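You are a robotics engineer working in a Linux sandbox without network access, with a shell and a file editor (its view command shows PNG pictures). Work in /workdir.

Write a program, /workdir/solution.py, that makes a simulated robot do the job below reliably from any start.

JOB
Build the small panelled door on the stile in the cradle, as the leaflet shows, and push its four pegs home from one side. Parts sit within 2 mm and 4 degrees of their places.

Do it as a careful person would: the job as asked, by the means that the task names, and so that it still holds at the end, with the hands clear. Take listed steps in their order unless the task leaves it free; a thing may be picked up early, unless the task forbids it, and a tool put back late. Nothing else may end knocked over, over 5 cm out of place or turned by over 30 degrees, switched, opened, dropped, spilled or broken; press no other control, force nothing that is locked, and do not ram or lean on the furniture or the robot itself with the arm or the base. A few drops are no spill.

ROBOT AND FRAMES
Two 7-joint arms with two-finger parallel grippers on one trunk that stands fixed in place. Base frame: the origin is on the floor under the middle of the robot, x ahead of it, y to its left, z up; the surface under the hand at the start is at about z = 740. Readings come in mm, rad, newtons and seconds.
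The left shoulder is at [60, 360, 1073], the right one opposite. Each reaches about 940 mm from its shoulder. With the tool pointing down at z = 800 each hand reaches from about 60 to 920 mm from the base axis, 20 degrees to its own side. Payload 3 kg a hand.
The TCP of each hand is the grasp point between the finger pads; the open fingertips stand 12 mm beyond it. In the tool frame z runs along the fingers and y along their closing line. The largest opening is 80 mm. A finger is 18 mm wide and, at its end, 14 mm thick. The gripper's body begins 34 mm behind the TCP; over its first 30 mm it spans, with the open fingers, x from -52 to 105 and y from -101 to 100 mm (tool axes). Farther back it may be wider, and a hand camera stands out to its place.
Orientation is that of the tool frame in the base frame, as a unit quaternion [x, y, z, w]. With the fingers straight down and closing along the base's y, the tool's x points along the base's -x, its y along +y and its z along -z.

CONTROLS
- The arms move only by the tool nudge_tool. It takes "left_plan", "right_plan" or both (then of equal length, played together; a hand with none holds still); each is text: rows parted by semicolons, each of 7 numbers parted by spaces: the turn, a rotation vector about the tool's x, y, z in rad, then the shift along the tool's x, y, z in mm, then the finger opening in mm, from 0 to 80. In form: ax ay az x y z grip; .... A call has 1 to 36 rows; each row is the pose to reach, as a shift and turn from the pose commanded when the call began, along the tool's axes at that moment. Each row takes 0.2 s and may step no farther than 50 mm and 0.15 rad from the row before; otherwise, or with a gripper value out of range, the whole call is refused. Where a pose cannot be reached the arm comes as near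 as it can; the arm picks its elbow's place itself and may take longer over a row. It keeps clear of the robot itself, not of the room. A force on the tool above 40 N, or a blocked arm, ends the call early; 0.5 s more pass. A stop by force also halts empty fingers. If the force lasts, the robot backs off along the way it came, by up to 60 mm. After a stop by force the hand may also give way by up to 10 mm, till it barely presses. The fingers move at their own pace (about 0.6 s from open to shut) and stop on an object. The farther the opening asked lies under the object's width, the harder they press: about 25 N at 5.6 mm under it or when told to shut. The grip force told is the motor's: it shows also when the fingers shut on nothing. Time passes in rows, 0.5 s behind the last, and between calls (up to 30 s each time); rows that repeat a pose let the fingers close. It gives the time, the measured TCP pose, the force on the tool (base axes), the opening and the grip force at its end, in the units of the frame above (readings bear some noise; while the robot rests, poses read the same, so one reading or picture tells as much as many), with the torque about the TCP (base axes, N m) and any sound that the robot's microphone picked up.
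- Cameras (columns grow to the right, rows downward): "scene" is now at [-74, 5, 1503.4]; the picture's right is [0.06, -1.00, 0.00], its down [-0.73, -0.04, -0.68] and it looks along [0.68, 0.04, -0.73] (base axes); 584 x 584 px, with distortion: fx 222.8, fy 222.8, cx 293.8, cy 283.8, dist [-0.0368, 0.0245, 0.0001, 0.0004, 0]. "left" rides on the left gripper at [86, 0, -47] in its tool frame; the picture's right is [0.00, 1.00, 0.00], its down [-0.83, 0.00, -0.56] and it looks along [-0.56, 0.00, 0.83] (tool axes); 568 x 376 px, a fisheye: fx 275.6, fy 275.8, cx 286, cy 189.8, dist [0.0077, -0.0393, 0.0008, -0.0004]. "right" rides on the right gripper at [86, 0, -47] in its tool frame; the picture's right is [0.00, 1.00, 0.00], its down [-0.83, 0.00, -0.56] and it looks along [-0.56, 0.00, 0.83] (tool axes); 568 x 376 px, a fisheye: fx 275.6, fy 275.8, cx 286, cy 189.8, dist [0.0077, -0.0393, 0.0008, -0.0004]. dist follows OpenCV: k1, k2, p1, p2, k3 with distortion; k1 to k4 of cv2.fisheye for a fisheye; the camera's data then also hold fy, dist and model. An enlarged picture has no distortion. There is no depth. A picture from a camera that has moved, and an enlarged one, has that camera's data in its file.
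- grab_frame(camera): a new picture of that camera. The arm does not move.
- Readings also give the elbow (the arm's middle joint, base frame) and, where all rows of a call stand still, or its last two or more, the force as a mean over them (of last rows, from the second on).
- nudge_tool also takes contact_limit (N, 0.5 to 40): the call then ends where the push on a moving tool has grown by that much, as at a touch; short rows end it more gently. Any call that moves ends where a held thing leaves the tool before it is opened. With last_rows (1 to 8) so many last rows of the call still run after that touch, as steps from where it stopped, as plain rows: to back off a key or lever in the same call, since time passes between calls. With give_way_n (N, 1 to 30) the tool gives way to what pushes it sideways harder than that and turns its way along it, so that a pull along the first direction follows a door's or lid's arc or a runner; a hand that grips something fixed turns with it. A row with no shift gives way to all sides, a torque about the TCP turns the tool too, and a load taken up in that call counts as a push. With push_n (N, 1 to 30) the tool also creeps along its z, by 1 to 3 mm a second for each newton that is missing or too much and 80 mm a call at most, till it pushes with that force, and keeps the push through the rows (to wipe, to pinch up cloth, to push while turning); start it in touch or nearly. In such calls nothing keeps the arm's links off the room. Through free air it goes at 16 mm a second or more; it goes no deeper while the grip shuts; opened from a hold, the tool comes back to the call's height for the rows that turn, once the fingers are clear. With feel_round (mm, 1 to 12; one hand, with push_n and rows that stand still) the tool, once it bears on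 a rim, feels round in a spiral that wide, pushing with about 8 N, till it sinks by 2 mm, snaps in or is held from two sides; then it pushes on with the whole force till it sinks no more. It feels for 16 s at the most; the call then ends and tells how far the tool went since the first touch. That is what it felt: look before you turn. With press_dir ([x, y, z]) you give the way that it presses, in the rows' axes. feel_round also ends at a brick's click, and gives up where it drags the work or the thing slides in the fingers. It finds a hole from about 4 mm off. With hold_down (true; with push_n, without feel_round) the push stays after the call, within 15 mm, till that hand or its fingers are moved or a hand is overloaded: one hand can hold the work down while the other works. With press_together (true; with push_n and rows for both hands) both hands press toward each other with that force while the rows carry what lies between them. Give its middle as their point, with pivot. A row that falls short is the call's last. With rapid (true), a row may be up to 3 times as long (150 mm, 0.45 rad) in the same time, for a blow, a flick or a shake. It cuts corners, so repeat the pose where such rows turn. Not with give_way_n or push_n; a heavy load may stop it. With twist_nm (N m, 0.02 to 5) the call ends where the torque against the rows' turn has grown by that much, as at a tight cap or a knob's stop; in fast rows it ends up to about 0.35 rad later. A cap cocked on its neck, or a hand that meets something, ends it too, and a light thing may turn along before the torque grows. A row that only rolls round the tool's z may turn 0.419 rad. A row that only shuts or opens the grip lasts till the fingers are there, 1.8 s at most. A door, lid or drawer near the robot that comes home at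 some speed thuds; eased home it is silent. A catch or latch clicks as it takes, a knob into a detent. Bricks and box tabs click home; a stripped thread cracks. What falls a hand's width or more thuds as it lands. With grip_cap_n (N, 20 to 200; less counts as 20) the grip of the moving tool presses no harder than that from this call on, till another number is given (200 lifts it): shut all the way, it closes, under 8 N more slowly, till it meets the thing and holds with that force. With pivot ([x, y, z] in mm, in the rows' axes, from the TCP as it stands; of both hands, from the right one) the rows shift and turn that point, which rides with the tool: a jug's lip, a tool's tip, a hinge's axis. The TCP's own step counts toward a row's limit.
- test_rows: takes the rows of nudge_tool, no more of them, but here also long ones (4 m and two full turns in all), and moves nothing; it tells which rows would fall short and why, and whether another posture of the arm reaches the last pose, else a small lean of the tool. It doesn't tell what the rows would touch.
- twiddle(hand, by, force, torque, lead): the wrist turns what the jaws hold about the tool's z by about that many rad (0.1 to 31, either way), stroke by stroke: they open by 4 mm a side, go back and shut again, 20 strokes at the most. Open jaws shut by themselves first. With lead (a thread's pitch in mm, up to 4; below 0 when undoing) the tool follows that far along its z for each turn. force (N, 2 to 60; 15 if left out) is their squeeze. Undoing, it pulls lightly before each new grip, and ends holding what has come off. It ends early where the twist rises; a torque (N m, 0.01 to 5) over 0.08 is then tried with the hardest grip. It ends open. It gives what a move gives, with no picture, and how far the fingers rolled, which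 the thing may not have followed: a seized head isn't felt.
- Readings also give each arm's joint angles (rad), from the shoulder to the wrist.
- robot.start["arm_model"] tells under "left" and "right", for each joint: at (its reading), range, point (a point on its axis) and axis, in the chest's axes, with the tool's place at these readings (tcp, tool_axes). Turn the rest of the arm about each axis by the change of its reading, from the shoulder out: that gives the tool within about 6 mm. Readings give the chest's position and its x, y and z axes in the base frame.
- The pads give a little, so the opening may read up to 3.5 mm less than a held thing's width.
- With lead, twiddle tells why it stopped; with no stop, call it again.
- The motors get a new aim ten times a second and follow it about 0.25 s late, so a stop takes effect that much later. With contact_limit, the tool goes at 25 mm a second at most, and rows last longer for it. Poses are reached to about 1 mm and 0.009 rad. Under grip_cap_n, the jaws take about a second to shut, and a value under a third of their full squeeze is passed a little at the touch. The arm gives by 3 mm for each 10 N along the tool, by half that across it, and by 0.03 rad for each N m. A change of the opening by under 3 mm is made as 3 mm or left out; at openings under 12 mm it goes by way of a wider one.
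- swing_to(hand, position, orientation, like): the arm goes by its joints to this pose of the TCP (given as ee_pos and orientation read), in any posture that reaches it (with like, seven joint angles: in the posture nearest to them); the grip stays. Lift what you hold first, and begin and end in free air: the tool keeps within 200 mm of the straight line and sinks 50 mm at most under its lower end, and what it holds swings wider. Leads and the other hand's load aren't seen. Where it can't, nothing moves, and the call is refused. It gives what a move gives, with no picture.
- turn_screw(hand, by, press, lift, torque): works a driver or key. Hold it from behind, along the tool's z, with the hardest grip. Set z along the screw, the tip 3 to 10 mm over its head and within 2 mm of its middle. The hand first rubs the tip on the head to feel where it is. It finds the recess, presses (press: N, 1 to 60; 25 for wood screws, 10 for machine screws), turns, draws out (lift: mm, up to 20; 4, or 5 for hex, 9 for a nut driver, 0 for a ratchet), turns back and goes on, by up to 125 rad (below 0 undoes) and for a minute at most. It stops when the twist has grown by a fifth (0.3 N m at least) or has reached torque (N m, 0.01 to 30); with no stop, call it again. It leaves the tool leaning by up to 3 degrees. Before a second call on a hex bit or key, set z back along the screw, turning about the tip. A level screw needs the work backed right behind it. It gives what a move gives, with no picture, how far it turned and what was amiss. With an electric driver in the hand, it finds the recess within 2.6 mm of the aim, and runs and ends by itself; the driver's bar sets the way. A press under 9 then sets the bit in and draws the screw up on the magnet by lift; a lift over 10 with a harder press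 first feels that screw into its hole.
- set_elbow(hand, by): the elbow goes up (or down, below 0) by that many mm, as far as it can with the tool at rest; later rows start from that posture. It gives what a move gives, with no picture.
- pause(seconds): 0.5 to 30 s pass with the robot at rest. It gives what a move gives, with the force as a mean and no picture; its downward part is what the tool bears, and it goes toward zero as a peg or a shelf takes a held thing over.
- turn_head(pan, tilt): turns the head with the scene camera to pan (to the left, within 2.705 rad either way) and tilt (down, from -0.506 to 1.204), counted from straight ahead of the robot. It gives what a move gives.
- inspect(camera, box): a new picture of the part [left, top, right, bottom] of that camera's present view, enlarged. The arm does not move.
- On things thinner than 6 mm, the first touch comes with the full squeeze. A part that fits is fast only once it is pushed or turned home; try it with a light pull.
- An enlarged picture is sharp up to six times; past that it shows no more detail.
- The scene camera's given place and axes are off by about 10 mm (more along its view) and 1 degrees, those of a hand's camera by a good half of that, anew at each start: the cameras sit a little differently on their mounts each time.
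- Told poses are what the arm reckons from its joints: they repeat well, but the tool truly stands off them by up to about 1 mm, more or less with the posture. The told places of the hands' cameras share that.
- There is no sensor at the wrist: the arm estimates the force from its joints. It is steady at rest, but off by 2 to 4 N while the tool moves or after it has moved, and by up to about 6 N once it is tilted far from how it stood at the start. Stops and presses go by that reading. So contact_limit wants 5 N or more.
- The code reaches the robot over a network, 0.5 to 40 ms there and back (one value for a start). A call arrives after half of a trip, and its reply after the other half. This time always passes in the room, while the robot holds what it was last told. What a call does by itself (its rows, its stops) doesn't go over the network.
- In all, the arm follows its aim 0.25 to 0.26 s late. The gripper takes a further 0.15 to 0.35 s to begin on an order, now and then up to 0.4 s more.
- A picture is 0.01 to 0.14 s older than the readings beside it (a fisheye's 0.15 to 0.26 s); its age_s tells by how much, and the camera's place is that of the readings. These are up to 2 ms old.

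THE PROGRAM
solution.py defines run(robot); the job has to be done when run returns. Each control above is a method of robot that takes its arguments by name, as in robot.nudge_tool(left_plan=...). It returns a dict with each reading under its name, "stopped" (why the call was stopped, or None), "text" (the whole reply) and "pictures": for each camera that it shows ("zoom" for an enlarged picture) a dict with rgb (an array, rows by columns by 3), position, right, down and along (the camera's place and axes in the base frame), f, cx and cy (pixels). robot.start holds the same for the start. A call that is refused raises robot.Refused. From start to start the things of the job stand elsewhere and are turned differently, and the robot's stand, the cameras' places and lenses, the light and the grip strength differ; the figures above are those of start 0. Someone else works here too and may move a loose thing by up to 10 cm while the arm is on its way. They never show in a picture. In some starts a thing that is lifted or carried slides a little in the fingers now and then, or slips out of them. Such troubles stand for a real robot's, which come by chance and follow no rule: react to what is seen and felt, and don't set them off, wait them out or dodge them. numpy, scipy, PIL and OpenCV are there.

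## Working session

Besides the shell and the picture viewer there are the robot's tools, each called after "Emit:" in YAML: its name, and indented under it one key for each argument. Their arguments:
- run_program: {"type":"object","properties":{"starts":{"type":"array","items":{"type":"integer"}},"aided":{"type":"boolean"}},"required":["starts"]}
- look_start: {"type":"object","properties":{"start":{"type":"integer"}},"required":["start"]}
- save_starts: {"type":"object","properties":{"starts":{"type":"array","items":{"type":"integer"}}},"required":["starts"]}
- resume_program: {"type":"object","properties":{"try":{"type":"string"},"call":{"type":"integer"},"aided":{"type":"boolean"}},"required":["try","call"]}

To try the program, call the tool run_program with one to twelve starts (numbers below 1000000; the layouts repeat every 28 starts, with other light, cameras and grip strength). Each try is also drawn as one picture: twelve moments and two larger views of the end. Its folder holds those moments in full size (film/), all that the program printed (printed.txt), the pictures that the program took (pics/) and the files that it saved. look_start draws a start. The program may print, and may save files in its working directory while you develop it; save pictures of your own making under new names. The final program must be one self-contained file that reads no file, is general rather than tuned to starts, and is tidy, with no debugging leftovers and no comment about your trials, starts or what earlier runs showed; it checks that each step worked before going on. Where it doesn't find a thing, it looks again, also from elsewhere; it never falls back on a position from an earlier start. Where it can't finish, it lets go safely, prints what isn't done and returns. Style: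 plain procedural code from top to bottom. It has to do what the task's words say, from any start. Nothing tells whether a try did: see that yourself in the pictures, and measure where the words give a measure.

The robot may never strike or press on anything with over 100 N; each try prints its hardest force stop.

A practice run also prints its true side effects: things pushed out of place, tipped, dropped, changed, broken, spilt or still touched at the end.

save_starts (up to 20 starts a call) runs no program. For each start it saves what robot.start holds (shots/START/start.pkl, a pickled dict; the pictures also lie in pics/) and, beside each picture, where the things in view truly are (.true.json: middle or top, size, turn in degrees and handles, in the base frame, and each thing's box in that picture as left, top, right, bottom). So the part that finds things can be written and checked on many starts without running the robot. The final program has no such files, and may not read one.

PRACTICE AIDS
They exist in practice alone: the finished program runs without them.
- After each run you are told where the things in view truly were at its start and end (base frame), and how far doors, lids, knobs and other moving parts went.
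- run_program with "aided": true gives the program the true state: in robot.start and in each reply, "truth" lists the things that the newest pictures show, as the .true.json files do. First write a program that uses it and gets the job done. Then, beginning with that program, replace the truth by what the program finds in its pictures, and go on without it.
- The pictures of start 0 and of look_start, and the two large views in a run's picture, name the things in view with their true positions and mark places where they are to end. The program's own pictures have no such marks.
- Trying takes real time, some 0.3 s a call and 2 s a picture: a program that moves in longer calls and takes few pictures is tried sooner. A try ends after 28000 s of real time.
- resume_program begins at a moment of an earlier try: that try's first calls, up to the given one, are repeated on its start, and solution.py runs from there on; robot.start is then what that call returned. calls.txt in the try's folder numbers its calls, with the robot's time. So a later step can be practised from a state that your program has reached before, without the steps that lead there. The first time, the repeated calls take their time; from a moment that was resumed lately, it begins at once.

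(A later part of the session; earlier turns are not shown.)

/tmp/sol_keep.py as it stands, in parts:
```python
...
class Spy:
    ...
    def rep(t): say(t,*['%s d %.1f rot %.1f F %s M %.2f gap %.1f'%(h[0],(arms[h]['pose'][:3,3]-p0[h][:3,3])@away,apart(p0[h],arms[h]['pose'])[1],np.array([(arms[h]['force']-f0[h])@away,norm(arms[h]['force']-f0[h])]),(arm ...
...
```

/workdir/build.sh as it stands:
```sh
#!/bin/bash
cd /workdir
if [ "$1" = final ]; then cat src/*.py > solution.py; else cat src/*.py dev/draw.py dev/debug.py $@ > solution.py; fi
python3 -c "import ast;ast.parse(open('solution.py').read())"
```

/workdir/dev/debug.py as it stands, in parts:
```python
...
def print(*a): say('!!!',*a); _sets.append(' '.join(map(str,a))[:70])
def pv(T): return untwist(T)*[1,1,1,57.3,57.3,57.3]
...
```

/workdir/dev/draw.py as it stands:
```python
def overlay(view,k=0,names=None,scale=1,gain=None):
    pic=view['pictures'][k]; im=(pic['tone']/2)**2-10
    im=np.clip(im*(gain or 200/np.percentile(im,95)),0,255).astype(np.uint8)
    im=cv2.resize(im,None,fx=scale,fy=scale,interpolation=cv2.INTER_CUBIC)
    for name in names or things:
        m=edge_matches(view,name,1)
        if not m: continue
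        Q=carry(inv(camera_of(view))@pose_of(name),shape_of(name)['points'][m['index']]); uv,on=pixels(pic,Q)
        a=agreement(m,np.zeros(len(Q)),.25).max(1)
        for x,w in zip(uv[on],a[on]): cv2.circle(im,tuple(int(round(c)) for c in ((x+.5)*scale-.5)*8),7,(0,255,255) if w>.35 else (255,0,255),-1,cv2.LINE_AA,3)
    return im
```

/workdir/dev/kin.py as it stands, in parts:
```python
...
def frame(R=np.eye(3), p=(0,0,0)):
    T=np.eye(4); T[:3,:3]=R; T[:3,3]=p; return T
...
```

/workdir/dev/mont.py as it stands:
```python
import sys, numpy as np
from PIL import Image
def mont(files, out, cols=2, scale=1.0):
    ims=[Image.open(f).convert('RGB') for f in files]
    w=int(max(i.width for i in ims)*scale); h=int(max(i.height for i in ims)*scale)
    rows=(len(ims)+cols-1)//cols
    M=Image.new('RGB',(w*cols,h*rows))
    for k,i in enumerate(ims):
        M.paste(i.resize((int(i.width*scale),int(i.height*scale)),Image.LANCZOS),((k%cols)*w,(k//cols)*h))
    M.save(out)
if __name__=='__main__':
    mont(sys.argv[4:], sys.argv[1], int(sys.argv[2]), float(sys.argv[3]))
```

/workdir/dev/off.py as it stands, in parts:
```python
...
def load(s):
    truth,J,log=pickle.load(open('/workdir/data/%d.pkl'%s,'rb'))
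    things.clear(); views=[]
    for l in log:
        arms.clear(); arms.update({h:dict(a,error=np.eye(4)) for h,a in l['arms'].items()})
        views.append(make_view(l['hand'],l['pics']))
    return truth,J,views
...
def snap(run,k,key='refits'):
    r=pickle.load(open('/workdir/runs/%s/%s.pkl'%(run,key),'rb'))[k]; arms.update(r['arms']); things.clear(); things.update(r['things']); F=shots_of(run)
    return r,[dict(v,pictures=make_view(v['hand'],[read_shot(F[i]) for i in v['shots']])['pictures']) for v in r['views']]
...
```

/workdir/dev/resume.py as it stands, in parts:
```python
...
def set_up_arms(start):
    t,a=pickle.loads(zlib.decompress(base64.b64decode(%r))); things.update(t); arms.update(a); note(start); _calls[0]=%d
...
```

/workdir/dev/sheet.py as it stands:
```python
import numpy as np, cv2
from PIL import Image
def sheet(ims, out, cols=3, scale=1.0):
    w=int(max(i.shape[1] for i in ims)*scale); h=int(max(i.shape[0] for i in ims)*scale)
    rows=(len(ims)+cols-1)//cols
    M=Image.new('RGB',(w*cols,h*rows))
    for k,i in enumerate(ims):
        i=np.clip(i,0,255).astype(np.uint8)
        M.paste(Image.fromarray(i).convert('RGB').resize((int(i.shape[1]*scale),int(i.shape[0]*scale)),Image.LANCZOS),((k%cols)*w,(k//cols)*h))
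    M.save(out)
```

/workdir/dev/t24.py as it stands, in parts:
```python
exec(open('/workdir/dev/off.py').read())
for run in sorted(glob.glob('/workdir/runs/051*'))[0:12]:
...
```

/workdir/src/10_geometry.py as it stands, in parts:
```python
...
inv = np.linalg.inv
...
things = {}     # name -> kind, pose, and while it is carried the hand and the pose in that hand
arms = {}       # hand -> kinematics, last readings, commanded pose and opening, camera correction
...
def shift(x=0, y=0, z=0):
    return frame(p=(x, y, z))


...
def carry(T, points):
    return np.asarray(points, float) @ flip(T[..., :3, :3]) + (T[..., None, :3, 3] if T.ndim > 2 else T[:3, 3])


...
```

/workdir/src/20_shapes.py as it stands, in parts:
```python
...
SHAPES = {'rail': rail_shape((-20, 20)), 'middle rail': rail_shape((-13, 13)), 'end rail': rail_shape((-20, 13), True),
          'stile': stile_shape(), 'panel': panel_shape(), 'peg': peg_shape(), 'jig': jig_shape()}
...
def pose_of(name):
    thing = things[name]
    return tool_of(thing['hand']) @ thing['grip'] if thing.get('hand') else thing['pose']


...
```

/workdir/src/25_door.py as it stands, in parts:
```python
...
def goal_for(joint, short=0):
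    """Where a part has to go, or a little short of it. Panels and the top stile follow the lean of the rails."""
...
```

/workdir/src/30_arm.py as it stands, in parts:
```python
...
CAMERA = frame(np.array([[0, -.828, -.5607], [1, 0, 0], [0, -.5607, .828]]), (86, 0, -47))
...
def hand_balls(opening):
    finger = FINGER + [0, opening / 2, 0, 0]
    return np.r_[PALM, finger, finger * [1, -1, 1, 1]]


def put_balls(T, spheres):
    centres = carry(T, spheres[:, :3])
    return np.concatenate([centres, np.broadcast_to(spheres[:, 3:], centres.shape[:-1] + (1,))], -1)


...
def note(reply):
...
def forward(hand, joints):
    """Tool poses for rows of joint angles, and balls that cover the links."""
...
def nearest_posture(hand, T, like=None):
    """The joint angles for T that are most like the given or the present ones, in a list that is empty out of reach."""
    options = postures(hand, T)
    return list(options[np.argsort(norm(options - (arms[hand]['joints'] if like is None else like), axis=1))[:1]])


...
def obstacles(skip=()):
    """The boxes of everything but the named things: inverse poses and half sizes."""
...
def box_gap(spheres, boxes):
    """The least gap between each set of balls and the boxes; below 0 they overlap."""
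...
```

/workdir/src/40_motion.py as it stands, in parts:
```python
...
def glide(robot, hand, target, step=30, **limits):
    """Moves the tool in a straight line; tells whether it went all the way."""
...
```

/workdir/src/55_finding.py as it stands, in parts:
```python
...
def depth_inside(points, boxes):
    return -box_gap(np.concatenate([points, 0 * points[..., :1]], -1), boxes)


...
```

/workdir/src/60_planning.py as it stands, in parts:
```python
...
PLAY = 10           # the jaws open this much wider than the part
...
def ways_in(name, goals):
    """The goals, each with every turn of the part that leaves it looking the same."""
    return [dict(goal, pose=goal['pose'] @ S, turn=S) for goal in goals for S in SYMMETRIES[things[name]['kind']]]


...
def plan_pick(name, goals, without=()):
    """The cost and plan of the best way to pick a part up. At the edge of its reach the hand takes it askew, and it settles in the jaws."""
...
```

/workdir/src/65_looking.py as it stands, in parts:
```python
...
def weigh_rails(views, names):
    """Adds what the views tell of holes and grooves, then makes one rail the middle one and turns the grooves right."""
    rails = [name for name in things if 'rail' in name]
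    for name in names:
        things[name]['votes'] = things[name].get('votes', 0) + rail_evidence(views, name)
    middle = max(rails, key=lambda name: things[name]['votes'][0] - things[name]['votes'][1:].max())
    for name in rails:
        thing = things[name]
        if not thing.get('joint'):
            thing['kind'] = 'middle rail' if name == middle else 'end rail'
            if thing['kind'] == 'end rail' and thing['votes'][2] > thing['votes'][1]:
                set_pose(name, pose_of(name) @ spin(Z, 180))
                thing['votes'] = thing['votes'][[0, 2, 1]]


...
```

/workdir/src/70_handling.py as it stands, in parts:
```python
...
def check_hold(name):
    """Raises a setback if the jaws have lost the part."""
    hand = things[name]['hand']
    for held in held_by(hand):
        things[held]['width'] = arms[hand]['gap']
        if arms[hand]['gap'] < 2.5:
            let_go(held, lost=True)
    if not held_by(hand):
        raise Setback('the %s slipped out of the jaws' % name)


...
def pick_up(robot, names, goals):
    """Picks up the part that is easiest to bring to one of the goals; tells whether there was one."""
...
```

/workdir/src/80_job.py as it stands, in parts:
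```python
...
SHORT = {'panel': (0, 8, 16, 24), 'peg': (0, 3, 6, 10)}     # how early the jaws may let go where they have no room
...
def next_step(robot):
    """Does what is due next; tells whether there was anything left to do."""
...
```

```bash
cd /workdir && cat > dev/t25.py <<'EOF'
exec(open('/workdir/dev/off.py').read())
things.clear(); t,a=pickle.load(open('runs/052_start77/state_148.pkl','rb')); things.update(t); arms.update(a)
n='rail 3'; goals=[goal_for('middle rail')]
c,plan=plan_pick(n,ways_in(n,goals)); T=pose_of(n)@plan['tool']; print(c,T)
S=put_balls(T,hand_balls(plan['width']+PLAY))
for name in things:
    to,half=obstacles(set(things)-{name})
    for k in range(len(half)):
        g=[box_gap(S[i:i+1],(to[k:k+1],half[k:k+1])) for i in range(len(S))]
        if min(g)<25: print(name,k,np.round(min(g),1),hand_balls(36)[np.argmin(g)],S[np.argmin(g)])
q=nearest_posture('left',T,plan['posture'])[0]; print(q, forward('left',q)[1])
# where the swing went
things.clear(); r,_=snap('052_start77',5); print(pose_of(n)[:3,3])
t,a=pickle.load(open('runs/052_start77/state_115.pkl','rb')); print(a['left']['pose'],a['left']['joints'])
for s,c in ((71,837),(75,None),(73,None),(67,None)):
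    import re
    L=open('runs/052_start%d/log.txt'%s).read().split('\n')
    for i,l in enumerate(L):
        if 'slipped out' in l: print(s,*[x[:170] for x in L[i-6:i+4] if 'votes' not in x and '---' not in x],sep='\n')
t,a=pickle.load(open('runs/052_start71/state_837.pkl','rb')); print(a['right']['pose'],a['right']['joints'])
EOF
python3 dev/t25.py; python3 dev/mont.py /tmp/m.jpg 1 0.8 runs/052_start77/v007*.jpg; ls runs/052_start77/film
```

```text
4.272565124747223 [[ -0.52   0.8    0.3  890.99]
 [  0.69   0.6   -0.4  203.84]
 [ -0.5   -0.    -0.87 768.66]
 [  0.     0.     0.     1.  ]]
jig 0 2.9 [  5.5 -29.    8.5   3.5] [867.46 186.88 758.56   3.5 ]
jig 7 17.4 [ -7. -90. -41.   7.] [810.24 161.57 807.68   7.  ]
jig 12 14.9 [  5.5 -29.    8.5   3.5] [867.46 186.88 758.56   3.5 ]
rail 3 0 5.1 [-5.5 21.5  8.5  3.5] [913.61 209.48 764.05   3.5 ]
rail 3 1 5.0 [ 0.  21.5  3.   3.5] [909.11 215.5  766.06   3.5 ]
[ 0.13  1.32  0.03  0.83  0.55  0.69 -1.18] [[ 211.85  340.02 1112.34   75.  ]
 [ 383.64  315.31 1071.79   85.  ]
 [ 523.92  296.14 1077.91   65.  ]
 [ 635.13  278.91 1004.44   55.  ]
 [ 746.35  261.69  930.98   66.  ]
 [ 759.16  196.44  965.67   52.  ]
 [ 645.39  226.72 1032.2    48.  ]]
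[819.16 282.27 823.43]
[[   0.09    0.62    0.78  881.4 ]
 [   0.13   -0.78    0.61  182.8 ]
 [   0.99    0.05   -0.16 1032.2 ]
 [   0.      0.      0.      1.  ]] [ 0.3   0.83  0.11  1.27 -1.77  1.06 -1.01]
71
[ 659 293] SEATED near panel right panel [1.42 1.3  0.98] jig [790.45  80.24 739.83  -0.01]
[ 662 295] take far panel panel right w 14.0 skew 12 tcp in part [ 0.   -8.78 36.9 ] z [ 0.    0.26 -0.97] from None
[ 668 302]  refit v21 far panel score 0.74 n [402] moved [-0.2 -0.3  0.5  0.1 -0.1 -0. ] at [ 895.2 -210.   811.9] views [0.69] [0.4]
[ 675 306]  gap right 16.0
[ 679 308]    TEXT nudge_tool stopped in row 5 (right hand): the held thing left the tool; the commanded pose is now the measured one
[ 683 312] !!! the far panel slipped out of the jaws
[ 740 341]  pick_out far panel 0.55 
[ 814 371]  pick_out far panel 0.45 
71
[1237 558] take far panel panel right w 14.0 skew 12 tcp in part [  0.    -8.78 -31.9 ] z [ 0.    0.26 -0.97] from None
[1254 564]  refit v22 far panel score 0.73 n [402] moved [ 0.2 -0.1  0.1 -0.3  0.1 -0. ] at [ 895.4 -209.7  811.9] views [0.69] [0.6]
[1262 568]  gap right 16.9
[1266 570]    TEXT nudge_tool stopped in row 4 (right hand): the held thing left the tool; the commanded pose is now the measured one
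[1269 574] !!! the far panel slipped out of the jaws
[1334 603]  pick_out far panel 0.55 
[1414 633]  pick_out far panel 0.46 
71
[1816 836]  refit v24 far panel score 0.89 n [166] moved [ 0.3 -0.9  2.8  0.   0.8  0.2] at [ 906.8 -209.6  876. ] views [0.61] [0.6] gap 13.5
[1820 837]    TEXT swing_to heard: thud
[1820 837]    TEXT swing_to stopped (right hand): the held thing left the tool; the commanded pose is now the measured one
[1820 837] !!! the right arm stopped on its way: stopped (right hand): the held thing left the tool; the commanded pose is now the measured one
[1820 838]  gap right 0.0
[1820 838] !!! the far panel slipped out of the jaws
[1872 868]  pick_out far panel 0.61 [ 987.76 -115.53  755.03]
75
[ 969 457]  refit v37 top stile score 0.85 n [107] moved [ 0.1 -1.5  0.9 -0.3 -1.   0.2] at [671.8 -10.7 832.2] views [0.53] [1.] gap 21.9
[ 972 458]    TEXT swing_to heard: thud
[ 972 458]    TEXT swing_to stopped (right hand): the held thing left the tool; the commanded pose is now the measured one
[ 972 458] !!! the right arm stopped on its way: stopped (right hand): the held thing left the tool; the commanded pose is now the measured one
[ 973 459]  gap right 0.0
[ 973 459] !!! the top stile slipped out of the jaws
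[1035 492]  pick_out top stile 0.87 [624.28 175.74 763.77]
73
[ 591 238]  gap left 39.6
[ 608 245]    TEXT swing_to heard: thud
[ 608 245]    TEXT swing_to stopped (left hand): the held thing left the tool; the commanded pose is now the measured one
[ 608 245] !!! the left arm stopped on its way: stopped (left hand): the held thing left the tool; the commanded pose is now the measured one
[ 608 246]  gap left 0.0
[ 608 246] !!! the rail 2 slipped out of the jaws
[ 671 279]  pick_out rail 2 0.75 [499.67 -12.76 751.49]
67
[ 580 247] SEATED rail 1 right end rail [0.15 0.32 0.2 ] jig [788.63 -21.08 740.03   0.02]
[ 583 249] take rail 2 end rail left w 40.0 skew 0 tcp in part [-8.6  0.  -1.5] z [ 0.21 -0.45 -0.87] from None
[ 591 259]  refit v17 rail 2 score 0.83 n [282] moved [ 0.1  0.3  0.2 -0.  -0.1 -0.1] at [857.3 247.4 763. ] views [0.63] [0.8]
[ 598 263]  gap left 39.8
[ 601 264]    TEXT nudge_tool stopped in row 10 (left hand): the held thing left the tool; the commanded pose is now the measured one
[ 602 267] !!! the rail 2 slipped out of the jaws
[ 657 296]  pick_out rail 2 0.78 [857.18 247.89 763.24]
[[  -0.49   -0.85    0.22  883.3 ]
 [  -0.61    0.51    0.61 -131.9 ]
 [  -0.63    0.16   -0.76 1027.2 ]
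 [   0.      0.      0.      1.  ]] [ 0.08  0.99  0.18  0.83  0.55  1.03 -1.03]
00_0s.png
01_13s.png
02_30s.png
03_42s.png
04_78s.png
05_97s.png
06_109s.png
07_131s.png
08_147s.png
09_190s.png
10_225s.png
11_249s.png
```

View /tmp/m.jpg

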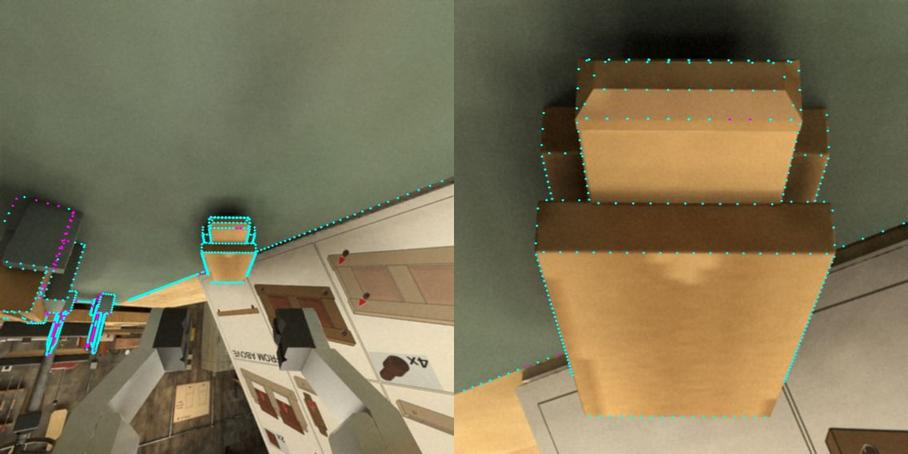

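```bash
cd /workdir && for f in runs/*/log.txt; do n=$(grep -c "slipped out" $f); s=$(grep -c "slid in\|slid down" $f); e=$(grep -c "SEATED" $f); if [ $n -gt 0 ] || [ $s -gt 0 ]; then echo "$(echo $f | cut -d/ -f2) seated=$e: $(grep -E "slipped out|slid in|slid down|TEXT.*left the tool" $f | sed -E 's/\[ *[0-9]+ +([0-9]+)\]/\1/; s/TEXT (swing_to|nudge_tool).*/\1/; s/!!! the//; s/slipped out of the jaws/OUT/; s/ +/ /g' | tr '\n' ';' | cut -c1-200)"; fi; done; ls runs | wc -l; grep -l "door is built" runs/*/log.txt | wc -l
```

```text
017_start6 seated=11: 134 nudge_tool;137 rail 1 OUT;
019_start12 seated=24: 238 swing_to;239 rail 3 OUT;
021_start9 seated=4: 100 swing_to;101 rail 3 OUT;102 rail 2 OUT;197 swing_to;199 rail 2 OUT;674 far panel has slid in the jaws;
045_start21 seated=18: 440 nudge_tool;441 far panel OUT;583 swing_to;584 top stile OUT;
045_start26 seated=18: 88 swing_to;89 rail 1 OUT;
045_start27 seated=1: 175 nudge_tool;197 rail 2 OUT;
051_start55 seated=5: 503 swing_to;504 top stile OUT;
051_start59 seated=2: 142 swing_to;143 rail 1 OUT;
051_start61 seated=18: 275 near panel has slid in the jaws;
052_start67 seated=18: 264 nudge_tool;267 rail 2 OUT;
052_start71 seated=4: 308 nudge_tool;312 far panel OUT;570 nudge_tool;574 far panel OUT;837 swing_to;838 far panel OUT;
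052_start73 seated=18: 245 swing_to;246 rail 2 OUT;
052_start75 seated=19: 458 swing_to;459 top stile OUT;
052_start77 seated=0: 115 swing_to;116 rail 3 OUT;
123
45
```

```bash
cd /workdir && ls runs/052_start71/state*; cat dev/resume.py; cat dev/x_stop.py; grep -h -A4 "take far panel" runs/05[12]*/log.txt | grep -E "take|gap right|gap left|gap [0-9]" | cut -c1-190 | sed -E 's/\[ *[0-9]+ +[0-9]+\] +//; s/panel (right|left) w 14.0/\1/; s/refit v[0-9]+ far panel//; s/at \[.*gap/gap/' | paste - - - | cut -c1-230
```

```text
runs/052_start71/state_0.pkl
runs/052_start71/state_123.pkl
runs/052_start71/state_182.pkl
runs/052_start71/state_239.pkl
runs/052_start71/state_293.pkl
runs/052_start71/state_312.pkl
runs/052_start71/state_558.pkl
runs/052_start71/state_574.pkl
runs/052_start71/state_71.pkl
runs/052_start71/state_820.pkl
runs/052_start71/state_837.pkl
runs/052_start71/state_838.pkl
runs/052_start71/state_868.pkl
runs/052_start71/state_898.pkl
runs/052_start71/state_927.pkl
runs/052_start71/state_956.pkl
# usage: resume.py RUN CALL [call offset]  -> debug build with the saved state embedded
import sys,base64,subprocess,zlib
run,call=sys.argv[1],int(sys.argv[2])
b=base64.b64encode(zlib.compress(open('/workdir/runs/%s/state_%d.pkl'%(run,call),'rb').read())).decode()
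open('/tmp/res.py','w').write('''
import base64,zlib
def set_up_arms(start):
    t,a=pickle.loads(zlib.decompress(base64.b64decode(%r))); things.update(t); arms.update(a); note(start); _calls[0]=%d
'''%(b,call))
subprocess.run(['/workdir/build.sh','/tmp/res.py']+sys.argv[3:])
def lift(*a): raise KeyError('stop')
take far panel right skew 12 tcp in part [ 0. -8. 32.] z [-0. -0. -1.] from None	gap right 16.1	 score 0.79 n [395] moved [ 0.3  0.7 -2.5 -0.  -0.3 -0. ] gap 13.4
take far panel left skew 0 tcp in part [  0.    -8.78 -36.9 ] z [ 0.13 -0.99 -0.01] from right	 score 0.75 n [389] moved [-0.9 -4.7 -2.7 -4.6  0.2  0.1] gap 13.4	gap left 13.4
 score 0.80 n [165] moved [ 0.2 -1.   0.2 -0.2  0.1  0.2] gap 13.4	take far panel right skew 12 tcp in part [ 0. -8. 32.] z [-0.  0. -1.] from None	gap right 16.1
 score 0.80 n [327] moved [ 0.4  0.2 -2.  -0.2 -0.6 -0.1] gap 13.5	take far panel left skew 0 tcp in part [  0.    -8.78 -31.9 ] z [ 0.13 -0.99 -0.01] from right	 score 0.79 n [457] moved [-0.2 -0.4 -1.4  0.1  0.   0.2] gap 13.5
gap left 14.0	 score 0.79 n [205] moved [-0.5 -1.7 -1.5 -1.4 -0.   0.8] gap 14.0	take far panel right skew 12 tcp in part [ 0.   -8.78 31.9 ] z [-0.    0.26 -0.97] from None
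gap right 16.7	 score 0.85 n [156] moved [ 0.3  0.4 -1.1 -0.9  0.2 -0.3] gap 13.5	take far panel right skew 12 tcp in part [ 0. -8. 32.] z [-0. -0. -1.] from None
gap right 16.4	 score 0.87 n [337] moved [ 0.2  0.2 -3.6 -0.1 -0.9 -0. ] gap 13.6	take far panel left skew 0 tcp in part [  0.    -8.78 -36.9 ] z [ 0.13 -0.99 -0.01] from right
 score 0.77 n [389] moved [-0.7 -0.1 -0.9 -0.1  0.  -0.1] gap 13.6	gap left 13.6	 score 0.75 n [173] moved [ 0.3 -0.2  0.9  0.3 -0.1  0.1] gap 13.6
take far panel right skew 12 tcp in part [ 0. -8. 32.] z [-0.  0. -1.] from None	gap right 16.5	 score 0.77 n [391] moved [ 0.8  0.3 -4.5 -0.1 -0.8  0. ] gap 13.6
take far panel left skew 0 tcp in part [  0.    -8.78 -31.9 ] z [ 0.13 -0.99 -0.01] from right	 score 0.81 n [457] moved [-0.7 -0.7 -1.6 -0.2  0.2  0. ] gap 13.6	gap left 13.9
 score 0.86 n [197] moved [ 0.  -0.2  0.1 -0.7  0.3  0.2] gap 13.9	take far panel right skew -12 tcp in part [ 0.   -8.78 31.9 ] z [-0.    0.26 -0.97] from None	gap right 16.9
 score 0.77 n [285] moved [ 0.  -0.2 -0.3 -0.3  0.3  0.1] gap 14.0	take far panel left skew 0 tcp in part [  0. -22. -32.] z [ 0.24 -0.97  0.06] from right	 score 0.79 n [398] moved [-0.4 -1.  -0.9 -0.2 -0.2 -0.2] gap 14.0
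gap left 14.0	 score 0.78 n [252] moved [-0.4  0.9 -1.   0.  -0.1 -0. ] gap 14.0	take far panel right skew -12 tcp in part [ 0.    8.78 31.9 ] z [-0.   -0.26 -0.97] from None
gap right 16.8	 score 0.81 n [211] moved [-0.6 -0.6 -1.4  0.7  0.6 -0.2] gap 13.8	take far panel right skew 12 tcp in part [ 0.   -8.78 31.9 ] z [ 0.    0.26 -0.97] from None
gap right 16.9	 score 0.83 n [152] moved [ 0.1  0.1 -1.4 -0.6 -0.5 -0.4] gap 13.4	take far panel left skew 0 tcp in part [  0. -22. -32.] z [ 0.13 -0.98 -0.12] from right
 score 0.76 n [464] moved [-0.1  0.5 -2.5  0.1  0.2  0.2] gap 13.4	gap left 13.6	 score 0.75 n [326] moved [-0.4 -0.3 -0.4 -0.2 -0.3  0.4] gap 13.6
take far panel right skew 12 tcp in part [ 0.   -8.78 31.9 ] z [-0.    0.26 -0.97] from None	gap right 16.9	 score 0.78 n [196] moved [ 0.7  0.4 -1.8  0.6 -0.5 -0.5] gap 13.7
take far panel left skew 0 tcp in part [  0. -22. -32.] z [-0.01 -0.99  0.12] from right	 score 0.74 n [490] moved [-1.  -0.1 -1.4 -0.7 -0.   0.3] gap 13.7	gap left 13.7
 score 0.69 n [294] moved [ 0.6 -0.5  0.6 -0.5 -0.2  0. ] gap 13.7	take far panel right skew 12 tcp in part [ 0. -8. 32.] z [-0. -0. -1.] from None	gap right 16.2
 score 0.65 n [271] moved [ 0.6 -0.8  2.2 -1.7 -0.3 -0.4] gap 13.6	take far panel left skew 0 tcp in part [  0.    -8.78 -36.9 ] z [ 0.14 -0.99 -0.01] from right	 score 0.77 n [389] moved [-0.7  1.6 -7.   0.5 -0.4  0.4] gap 13.6
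gap right 13.6	take far panel left skew 0 tcp in part [  0.    -8.78 -31.9 ] z [ 0.13 -0.99 -0.01] from right	 score 0.77 n [389] moved [-0.3  0.7 -0.9 -0.2 -0.1  0.1] gap 13.6
gap left 13.9	 score 0.80 n [344] moved [ 0.1 -0.1 -1.3 -0.   0.  -0. ] gap 13.9	take far panel right skew 12 tcp in part [ 0. -8. 32.] z [ 0. -0. -1.] from None
gap right 16.6	 score 0.81 n [440] moved [-0.5  0.3 -3.7  0.   0.1 -0.1] gap 13.4	take far panel left skew 0 tcp in part [  0.    -8.78 -36.9 ] z [ 0.13 -0.99 -0.01] from right
 score 0.70 n [386] moved [-0.9  0.5 -0.4 -0.2  0.1  0.2] gap 13.4	gap left 13.4	 score 0.75 n [163] moved [ 0.  -0.1 -0.4 -0.4 -0.   0.5] gap 13.4
take far panel right skew 12 tcp in part [ 0. -8. 32.] z [ 0. -0. -1.] from None	gap right 16.5	 score 0.75 n [313] moved [ 0.2  0.4 -4.  -0.  -0.6 -0.1] gap 13.5
take far panel left skew 0 tcp in part [  0.    -8.78 -36.9 ] z [ 0.14 -0.99 -0.01] from right	 score 0.75 n [388] moved [-0.4  0.4 -0.4 -0.2  0.3  0.1] gap 13.5	gap left 13.5
 score 0.81 n [165] moved [-0.   0.2 -0.2 -0.1  0.1  0.2] gap 13.5	take far panel right skew 12 tcp in part [ 0. -8. 32.] z [-0.  0. -1.] from None	gap right 16.4
 score 0.81 n [322] moved [ 0.4  0.1 -1.8 -0.  -0.6  0. ] gap 13.7	take far panel left skew 0 tcp in part [  0.    -8.78 -31.9 ] z [ 0.13 -0.99 -0.01] from right	 score 0.73 n [491] moved [-0.7 -4.1 -2.1 -3.1  0.2 -0.1] gap 13.7
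gap left 14.0	 score 0.74 n [203] moved [ 0.2  0.2 -0.5 -0.4  0.  -0.1] gap 14.0	take far panel right skew 12 tcp in part [ 0. -8. 32.] z [-0. -0. -1.] from None
gap right 16.6	 score 0.86 n [356] moved [-0.1 -0.2 -4.4 -0.  -0.6 -0.1] gap 13.3	take far panel left skew 0 tcp in part [  0.    -8.78 -31.9 ] z [ 0.13 -0.99 -0.01] from right
 score 0.76 n [390] moved [-0.3  0.6  0.  -0.   0.1 -0. ] gap 13.3	gap left 14.0	 score 0.77 n [150] moved [ 0.4  0.3 -0.3 -0.6  0.1  0.2] gap 14.0
take far panel right skew 12 tcp in part [ 0.   -8.78 36.9 ] z [ 0.    0.26 -0.97] from None	gap right 16.0	take far panel right skew 12 tcp in part [  0.    -8.78 -31.9 ] z [ 0.    0.26 -0.97] from None
gap right 16.9	take far panel right skew 12 tcp in part [  0.     8.78 -36.9 ] z [ 0.    0.26 -0.97] from None	gap right 16.1
 score 0.89 n [166] moved [ 0.3 -0.9  2.8  0.   0.8  0.2] gap 13.5	take far panel right skew 12 tcp in part [ 0.   -8.78 31.9 ] z [-0.    0.26 -0.97] from None	gap right 17.1
 score 0.80 n [235] moved [ 0.2  0.5 -0.6 -1.  -1.   0. ] gap 13.6	take far panel left skew 0 tcp in part [  0.  -8. -32.] z [ 0.03 -1.   -0.04] from right	 score 0.70 n [411] moved [-0.2 -0.4 -2.4 -1.   0.2 -0. ] gap 13.6
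gap left 14.0	 score 0.69 n [309] moved [0.3 1.3 0.6 1.1 0.2 0. ] gap 14.0	take far panel right skew 0 tcp in part [ 0.   -8.78 31.9 ] z [ 0.21  0.98 -0.05] from left
 score 0.71 n [491] moved [ 0.3 -1.1  0.5  0.4  0.1  0. ] gap 14.0	gap right 14.0	 score 0.66 n [237] moved [-0.3  0.4  0.6 -0.4 -0.   0. ] gap 14.0
take far panel right skew -12 tcp in part [ 0.    8.78 31.9 ] z [-0.   -0.26 -0.97] from None	gap right 16.8	 score 0.80 n [202] moved [-0.1 -0.2 -2.  -0.  -0.3  0.1] gap 13.5
take far panel right skew 12 tcp in part [ 0. -8. 32.] z [-0. -0. -1.] from None	gap right 16.7	 score 0.79 n [376] moved [ 0.6  0.5 -3.2 -0.1 -0.7 -0.2] gap 13.9
take far panel left skew 0 tcp in part [  0.    -8.78 -36.9 ] z [ 0.13 -0.99 -0.  ] from right	 score 0.79 n [389] moved [-0.7 -1.8 -0.4 -2.4  0.2  0. ] gap 13.6	gap left 13.6
 score 0.73 n [176] moved [-0.5 -1.  -1.1 -0.9  0.1  0.4] gap 13.6	take far panel right skew 12 tcp in part [ 0. -8. 32.] z [-0. -0. -1.] from None	gap right 15.9
 score 0.66 n [351] moved [ -1.2   7.9  -4.7 -11.5  -0.4   0.9] gap 13.5	take far panel left skew 0 tcp in part [  0.     8.78 -31.9 ] z [ 0.05 -1.    0.06] from right	 score 0.41 n [488] moved [ 1.6 -0.8  2.   1.  -2.7 -0.9] gap 
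gap left 13.5	 score 0.73 n [211] moved [ 0.5 -7.  -1.6 10.1  0.8  0. ] gap 13.5	take far panel right skew 0 tcp in part [ 0. -8. 32.] z [0.08 1.   0.05] from left
 score 0.82 n [370] moved [-0.3  0.9  1.3  0.  -0.2 -0.2] gap 13.5	gap right 13.5	 score 0.77 n [306] moved [ 0.2 -1.2 -0.4 -0.3 -0.2 -0.3] gap 13.5
take far panel left skew 0 tcp in part [  0.    -8.78 -31.9 ] z [ 0.13 -0.99 -0.  ] from right	 score 0.75 n [390] moved [-0.9  2.  -1.1  0.4 -0.2  0.2] gap 13.5	gap left 14.1
 score 0.79 n [157] moved [-0.2 -0.  -0.8 -0.5 -0.1  0.3] gap 14.1	take far panel right skew 12 tcp in part [ 0. -8. 32.] z [-0.  0. -1.] from None	gap right 16.4
 score 0.73 n [275] moved [ 0.5 -0.4 -2.9  0.3 -0.6 -0.2] gap 13.7	take far panel left skew 0 tcp in part [  0.    -8.78 -36.9 ] z [ 0.14 -0.99 -0.01] from right	 score 0.68 n [600] moved [-0.7  0.5 -0.5 -0.6  0.2  0.1] gap 13.7
gap left 13.7	 score 0.79 n [220] moved [ 0.1 -0.3 -0.8 -0.5  0.1  0.4] gap 13.7	take far panel right skew 9 tcp in part [ 0.   -8.78 36.9 ] z [ 0.    0.26 -0.97] from None
gap right 15.1	 score 0.86 n [171] moved [ 0.9  0.3 -2.  -1.  -1.3 -0.3] gap 13.7	take far panel left skew 0 tcp in part [  0.    -8.78 -36.9 ] z [ 0.22 -0.97  0.01] from right
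 score 0.79 n [461] moved [ 0.1 -0.7 -0.6 -0.4  0.2  0.3] gap 13.7	gap left 13.7	 score 0.78 n [171] moved [ 0.5  0.2 -0.   0.1  0.2 -0.1] gap 13.7
```

```bash
cd /workdir && cat > dev/x_askew.py <<'EOF'
def lift_askew(robot, hand, normal, stroke):
    aim = arms[hand]['aim']
    lean = frame(p=3 * np.sign(normal @ aim[:3, 2]) * normal) @ aim
    out=[(0,arms[hand]['gap'],arms[hand]['force'].round().tolist())]
    glide(robot, hand, lean)
    for z in (0,10,20,26,30,33,36,39,42,46,50,60):
        ok=glide(robot, hand, frame(p=z*Z) @ lean, 2)
        out.append((z,arms[hand]['gap'],arms[hand]['force'].round().tolist()))
        if not ok: break
    builtins.print(str(out).replace('.0,',',').replace('.0]',']'))
    glide(robot, hand, frame(p=stroke * 1.1) @ lean, grip_cap_n=200)
def _run(robot):
    set_up_arms(robot.start)
    goals=[goal_for('left panel',s) for s in SHORT['panel']]
    try: pick_up(robot,['far panel'],goals)
    except Setback as e: builtins.print(e)
    builtins.print(open('log.txt').read()[-260:])
EOF
python3 dev/resume.py 052_start71 293 dev/x_askew.py && echo ok
```

```text
ok
```

Emit:
resume_program:
  try: "052_start71"
  call: 293

```text
start 71: the program ran to its end; ended at 375 s after 29 calls; force stops 0; side effects: panel door panel1 is still touched; picture: runs/053_start71/film.png
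truly, at the start (base frame, mm): end rail middle [772.0, 462.0, 763.0], turned 11.0 degrees; end rail middle [858.0, 316.0, 763.0], turned -160.0 degrees; middle rail middle [764.0, 262.0, 763.0], turned -24.0 degrees; raised panel middle [820.0, -210.0, 812.0], turned -90.0 degrees; raised panel middle [895.0, -210.0, 812.0], turned -90.0 degrees; grooved stile middle [672.0, 90.0, 772.0], turned -90.0 degrees; door peg middle [723.0, -155.0, 792.0], turned -90.0 degrees; door peg middle [723.0, -195.0, 792.0], turned -90.0 degrees; door peg middle [723.0, -235.0, 792.0], turned -90.0 degrees; door peg middle [723.0, -275.0, 792.0], turned -90.0 degrees; grooved stile middle [790.0, 80.0, 796.0], turned -90.0 degrees; door jig board middle [790.0, 80.0, 772.0], turned -90.0 degrees
truly, at the end (base frame, mm): end rail middle [791.0, 206.0, 868.0], turned -90.0 degrees; end rail middle [791.0, -46.0, 868.0], turned 90.0 degrees; middle rail middle [791.0, 79.0, 868.0], turned -90.0 degrees; raised panel middle [791.0, 16.0, 868.0], turned -90.0 degrees; raised panel middle [901.0, -209.0, 866.0], turned -92.0 degrees; grooved stile middle [672.0, 90.0, 772.0], turned -90.0 degrees; door peg middle [724.0, -155.0, 792.0], turned -90.0 degrees; door peg middle [724.0, -195.0, 792.0], turned -90.0 degrees; door peg middle [724.0, -235.0, 792.0], turned -90.0 degrees; door peg middle [724.0, -275.0, 792.0], turned -90.0 degrees; grooved stile middle [791.0, 80.0, 796.0], turned -90.0 degrees; door jig board middle [791.0, 80.0, 772.0], turned -90.0 degrees
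[(0, 16, [-4, -1, 3]), (0, 16, [-9, -1, 4]), (10, 16, [-5, 0, 1]), (20, 15.6, [-6, 0, -2]), (26, 15.4, [-4, 0, -1]), (30, 14.1, [-4, 1, 2]), (33, 14.1, [-4, 0, 1]), (36, 13.9, [-4, 1, 2]), (39, 13.9, [-3, 0, 2]), (42, 13.9, [-3, -0, 1]), (46, 13.9, [-2, -1, 1]), (50, 13.7, [-3, -1, 2]), (60, 13.5, [-2, 1, -0])]
3 n [402] moved [-0.2 -0.2  0.4  0.2 -0.1 -0. ] at [ 895.2 -209.9  811.8] views [0.7] [0.5]
[ 320 305]  gap right 16.0
[ 361 322]  refit v2 far panel score 0.26 n [160] moved [-0.4 -0.1  0.1 -0.  -0.  -0.1] at [ 905.2 -210.2  878.6] views [0.6] [0.5] gap 13.1

fitted 4 proud [1.4, 0.0, 0.1, 0.2] [] 0
```

```bash
cd /workdir && python3 dev/mont.py /tmp/m.jpg 1 0.7 runs/053_start71/v00[12]*.jpg runs/052_start71/v024*
```

```text
(no output)
```

View /tmp/m.jpg

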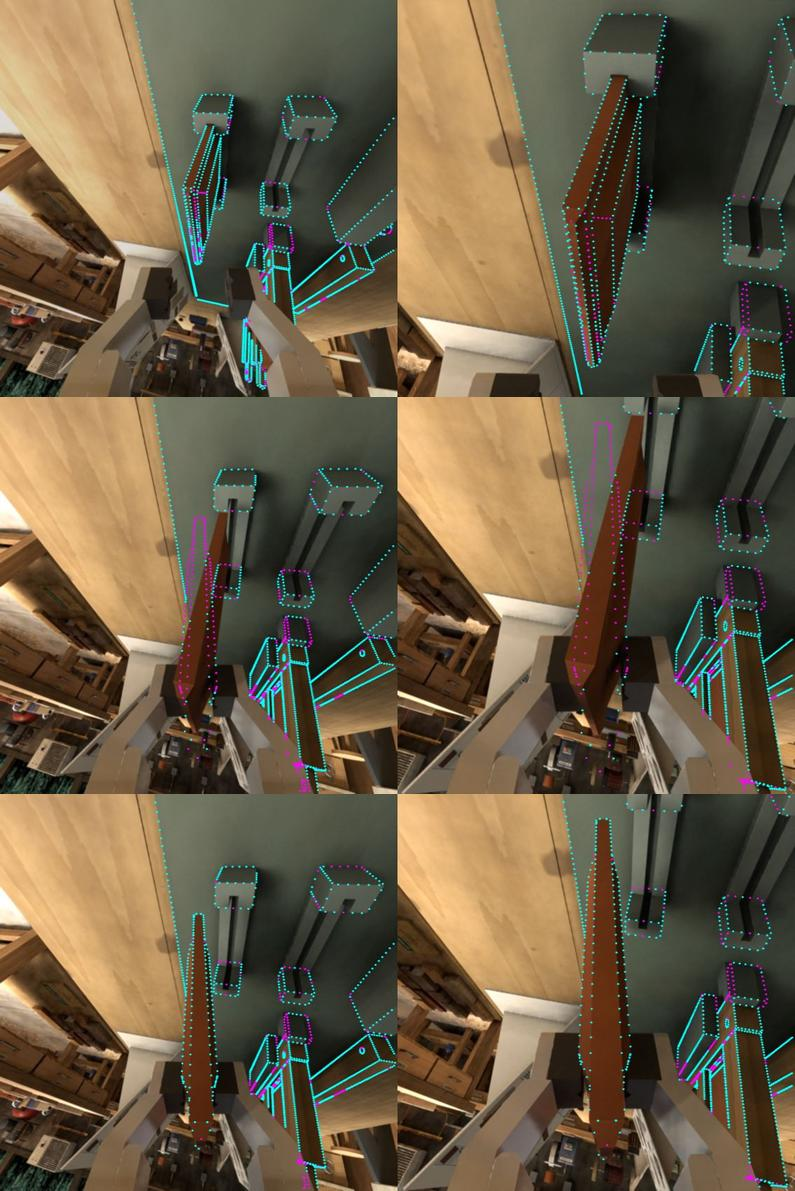

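```bash
cd /workdir && cat > dev/x_met.py <<'EOF'
_g=glide
def glide(robot,hand,T,*a,**k):
    f0=arms[hand]['force']
    r=_g(robot,hand,T,*a,**k)
    builtins.print(r,k,(inv(arms[hand]['pose'])@T)[:3,3],f0,arms[hand]['force'],pv(arms[hand]['error']))
    if not r and k.get('contact_limit')==10:
        for d in (0,1.5,3):
            _g(robot,hand,T@shift(z=d),1,contact_limit=15); rep=note(robot.pause(seconds=.5)); builtins.print((inv(arms[hand]['pose'])@T)[:3,3],arms[hand]['force'],rep[hand+'_ft_torque'])
    return r
def _run(robot):
    set_up_arms(robot.start)
    try: next_step(robot)
    except Setback as e: builtins.print(e)
EOF
python3 dev/resume.py 052_start77 148 dev/x_met.py && echo ok
```

```text
ok
```

Emit:
resume_program:
  try: "052_start77"
  call: 148

```text
start 77: the program ran to its end; ended at 181 s after 15 calls; force stops 0; side effects: none; picture: runs/054_start77/film.png
truly, at the start (base frame, mm): end rail middle [849.0, 235.0, 777.0], turned -110.0 degrees; end rail middle [730.0, 210.0, 836.0], turned -90.0 degrees; middle rail middle [819.0, 282.0, 763.0], turned -32.0 degrees; raised panel middle [820.0, -310.0, 812.0], turned -90.0 degrees; raised panel middle [895.0, -310.0, 812.0], turned -90.0 degrees; grooved stile middle [672.0, -10.0, 772.0], turned -90.0 degrees; door peg middle [723.0, -255.0, 792.0], turned -90.0 degrees; door peg middle [723.0, -295.0, 792.0], turned -90.0 degrees; door peg middle [723.0, -335.0, 792.0], turned -90.0 degrees; door peg middle [723.0, -375.0, 792.0], turned -90.0 degrees; grooved stile middle [790.0, -20.0, 796.0], turned -90.0 degrees
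truly, at the end (base frame, mm): end rail middle [525.0, 249.0, 751.0], turned 90.0 degrees; end rail middle [730.0, 209.0, 836.0], turned -89.0 degrees; middle rail middle [933.0, 149.0, 763.0], turned -144.0 degrees; raised panel middle [820.0, -310.0, 812.0], turned -90.0 degrees; raised panel middle [895.0, -310.0, 812.0], turned -90.0 degrees; grooved stile middle [672.0, -10.0, 772.0], turned -90.0 degrees; door peg middle [723.0, -255.0, 792.0], turned -90.0 degrees; door peg middle [723.0, -295.0, 792.0], turned -90.0 degrees; door peg middle [723.0, -335.0, 792.0], turned -90.0 degrees; door peg middle [723.0, -375.0, 792.0], turned -90.0 degrees; grooved stile middle [790.0, -20.0, 796.0], turned -90.0 degrees; door leaflet middle [1079.0, 210.0, 873.0], turned -90.0 degrees; door jig board middle [790.0, -20.0, 772.0], turned -90.0 degrees
True {'grip_cap_n': 200} [-0.48 -0.36 -0.  ] [ 0.   0.6 -2.3] [ 0.4  0.8 -1.9] [-0.04  0.81  0.49 -0.05 -0.06  0.05]
False {'contact_limit': 10} [ 7.62 -3.67  8.96] [ 0.4  0.8 -1.9] [ 0.8 -0.1 -2.2] [-0.04  0.81  0.49 -0.05 -0.06  0.05]
[ 7.79 -5.02  8.93] [ 1.1 -0.2 -2. ] [0.0, -0.11, 0.08]
[ 7.61 -4.72  8.02] [ 1.6 -1.2 -3.3] [0.14, -0.16, -0.05]
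[ 9.67 -5.98  7.88] [ 2.2 -0.1 -2.9] [0.1, -0.07, -0.03]
True {} [-0.31 -0.02 -1.54] [ 2.2 -0.1 -2.9] [ 0.2  1.5 -2.3] [-0.04  0.81  0.49 -0.05 -0.06  0.05]
the hand met something on its way to the rail 3
fitted 0 proud [] [] 0
```

```bash
cd /workdir && cat > dev/t26.py <<'EOF'
exec(open('/workdir/dev/off.py').read())
import re
out=[]
for run in sorted(glob.glob('runs/05[12]*')+glob.glob('runs/045*')):
    R=pickle.load(open(run+'/refits.pkl','rb')); S=re.findall(r'refit v(\d+) .*? score ([-\d.]+)',open(run+'/log.txt').read())
    for r,(v,s) in zip(R,S):
        t=r['things'][r['name']]
        if t.get('hand') and len(r['views'])==1 and r['views'][0]['hand']==t['hand']:
            b=SHAPES[t['kind']]['boxes']; d=-depth_inside(carry(inv(t['grip']),CAMERA[None,:3,3]),(frame(p=-b[:,0]),b[:,1]))
            out.append((round(float(d)),float(s),t['kind'][:3],run[-2:],v))
print(sorted(out)[:40])
# near edge of the bench
d=json.load(open('start0/pics/000_scene.json')); print({k:d[k] for k in d if k!='rgb'})
EOF
python3 dev/t26.py; python3 -c "
from PIL import Image
Image.open('/workdir/runs/052_start77/film/00_0s.png').resize((900,900)).convert('RGB').save('/tmp/m.jpg')"; grep -n "def depth_inside" -A4 src/*.py
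```

```text
[(14, 0.73, 'sti', '21', '49'), (14, 0.81, 'sti', '75', '41'), (18, 0.77, 'end', '74', '7'), (18, 0.78, 'end', '66', '3'), (18, 0.79, 'end', '65', '9'), (18, 0.81, 'end', '75', '3'), (18, 0.83, 'end', '65', '2'), (18, 0.83, 'end', '65', '8'), (18, 0.85, 'end', '65', '3'), (19, 0.39, 'mid', '69', '6'), (19, 0.61, 'end', '67', '19'), (19, 0.72, 'sti', '75', '39'), (19, 0.78, 'end', '75', '2'), (19, 0.79, 'mid', '24', '2'), (19, 0.8, 'end', '66', '2'), (19, 0.82, 'end', '63', '20'), (20, 0.78, 'end', '21', '25'), (20, 0.8, 'end', '24', '14'), (20, 0.81, 'mid', '78', '2'), (20, 0.82, 'end', '72', '12'), (20, 0.85, 'end', '61', '7'), (20, 0.87, 'end', '26', '9'), (25, 0.78, 'end', '62', '9'), (28, 0.77, 'end', '73', '14'), (30, 0.86, 'end', '59', '9'), (32, 0.87, 'mid', '26', '4'), (37, 0.77, 'end', '59', '11'), (37, 0.84, 'end', '73', '9'), (37, 0.87, 'end', '23', '18'), (38, 0.83, 'sti', '62', '29'), (38, 0.86, 'sti', '73', '32'), (38, 0.88, 'sti', '64', '37'), (38, 0.89, 'sti', '63', '37'), (38, 0.9, 'sti', '61', '32'), (40, 0.77, 'end', '60', '14'), (40, 0.82, 'mid', '75', '6'), (42, 0.71, 'end', '53', '17'), (42, 0.77, 'end', '23', '13'), (42, 0.84, 'end', '64', '2'), (42, 0.86, 'end', '64', '3')]
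{'position': [-74.0, 5.0, 1503.4], 'right': [0.0554, -0.9985, 0.0], 'down': [-0.7285, -0.0404, -0.6839], 'along': [0.6828, 0.0379, -0.7296], 'f': 222.8, 'cx': 293.8, 'cy': 283.8, 'fy': 222.8, 'dist': [-0.0368, 0.0245, 0.0001, 0.0004, 0], 'model': 'radial', 'age_s': 0.021}
src/55_finding.py:158:def depth_inside(points, boxes):
src/55_finding.py-159-    return -box_gap(np.concatenate([points, 0 * points[..., :1]], -1), boxes)
src/55_finding.py-160-
src/55_finding.py-161-
src/55_finding.py-162-def clashes(shape, poses, boxes):
```

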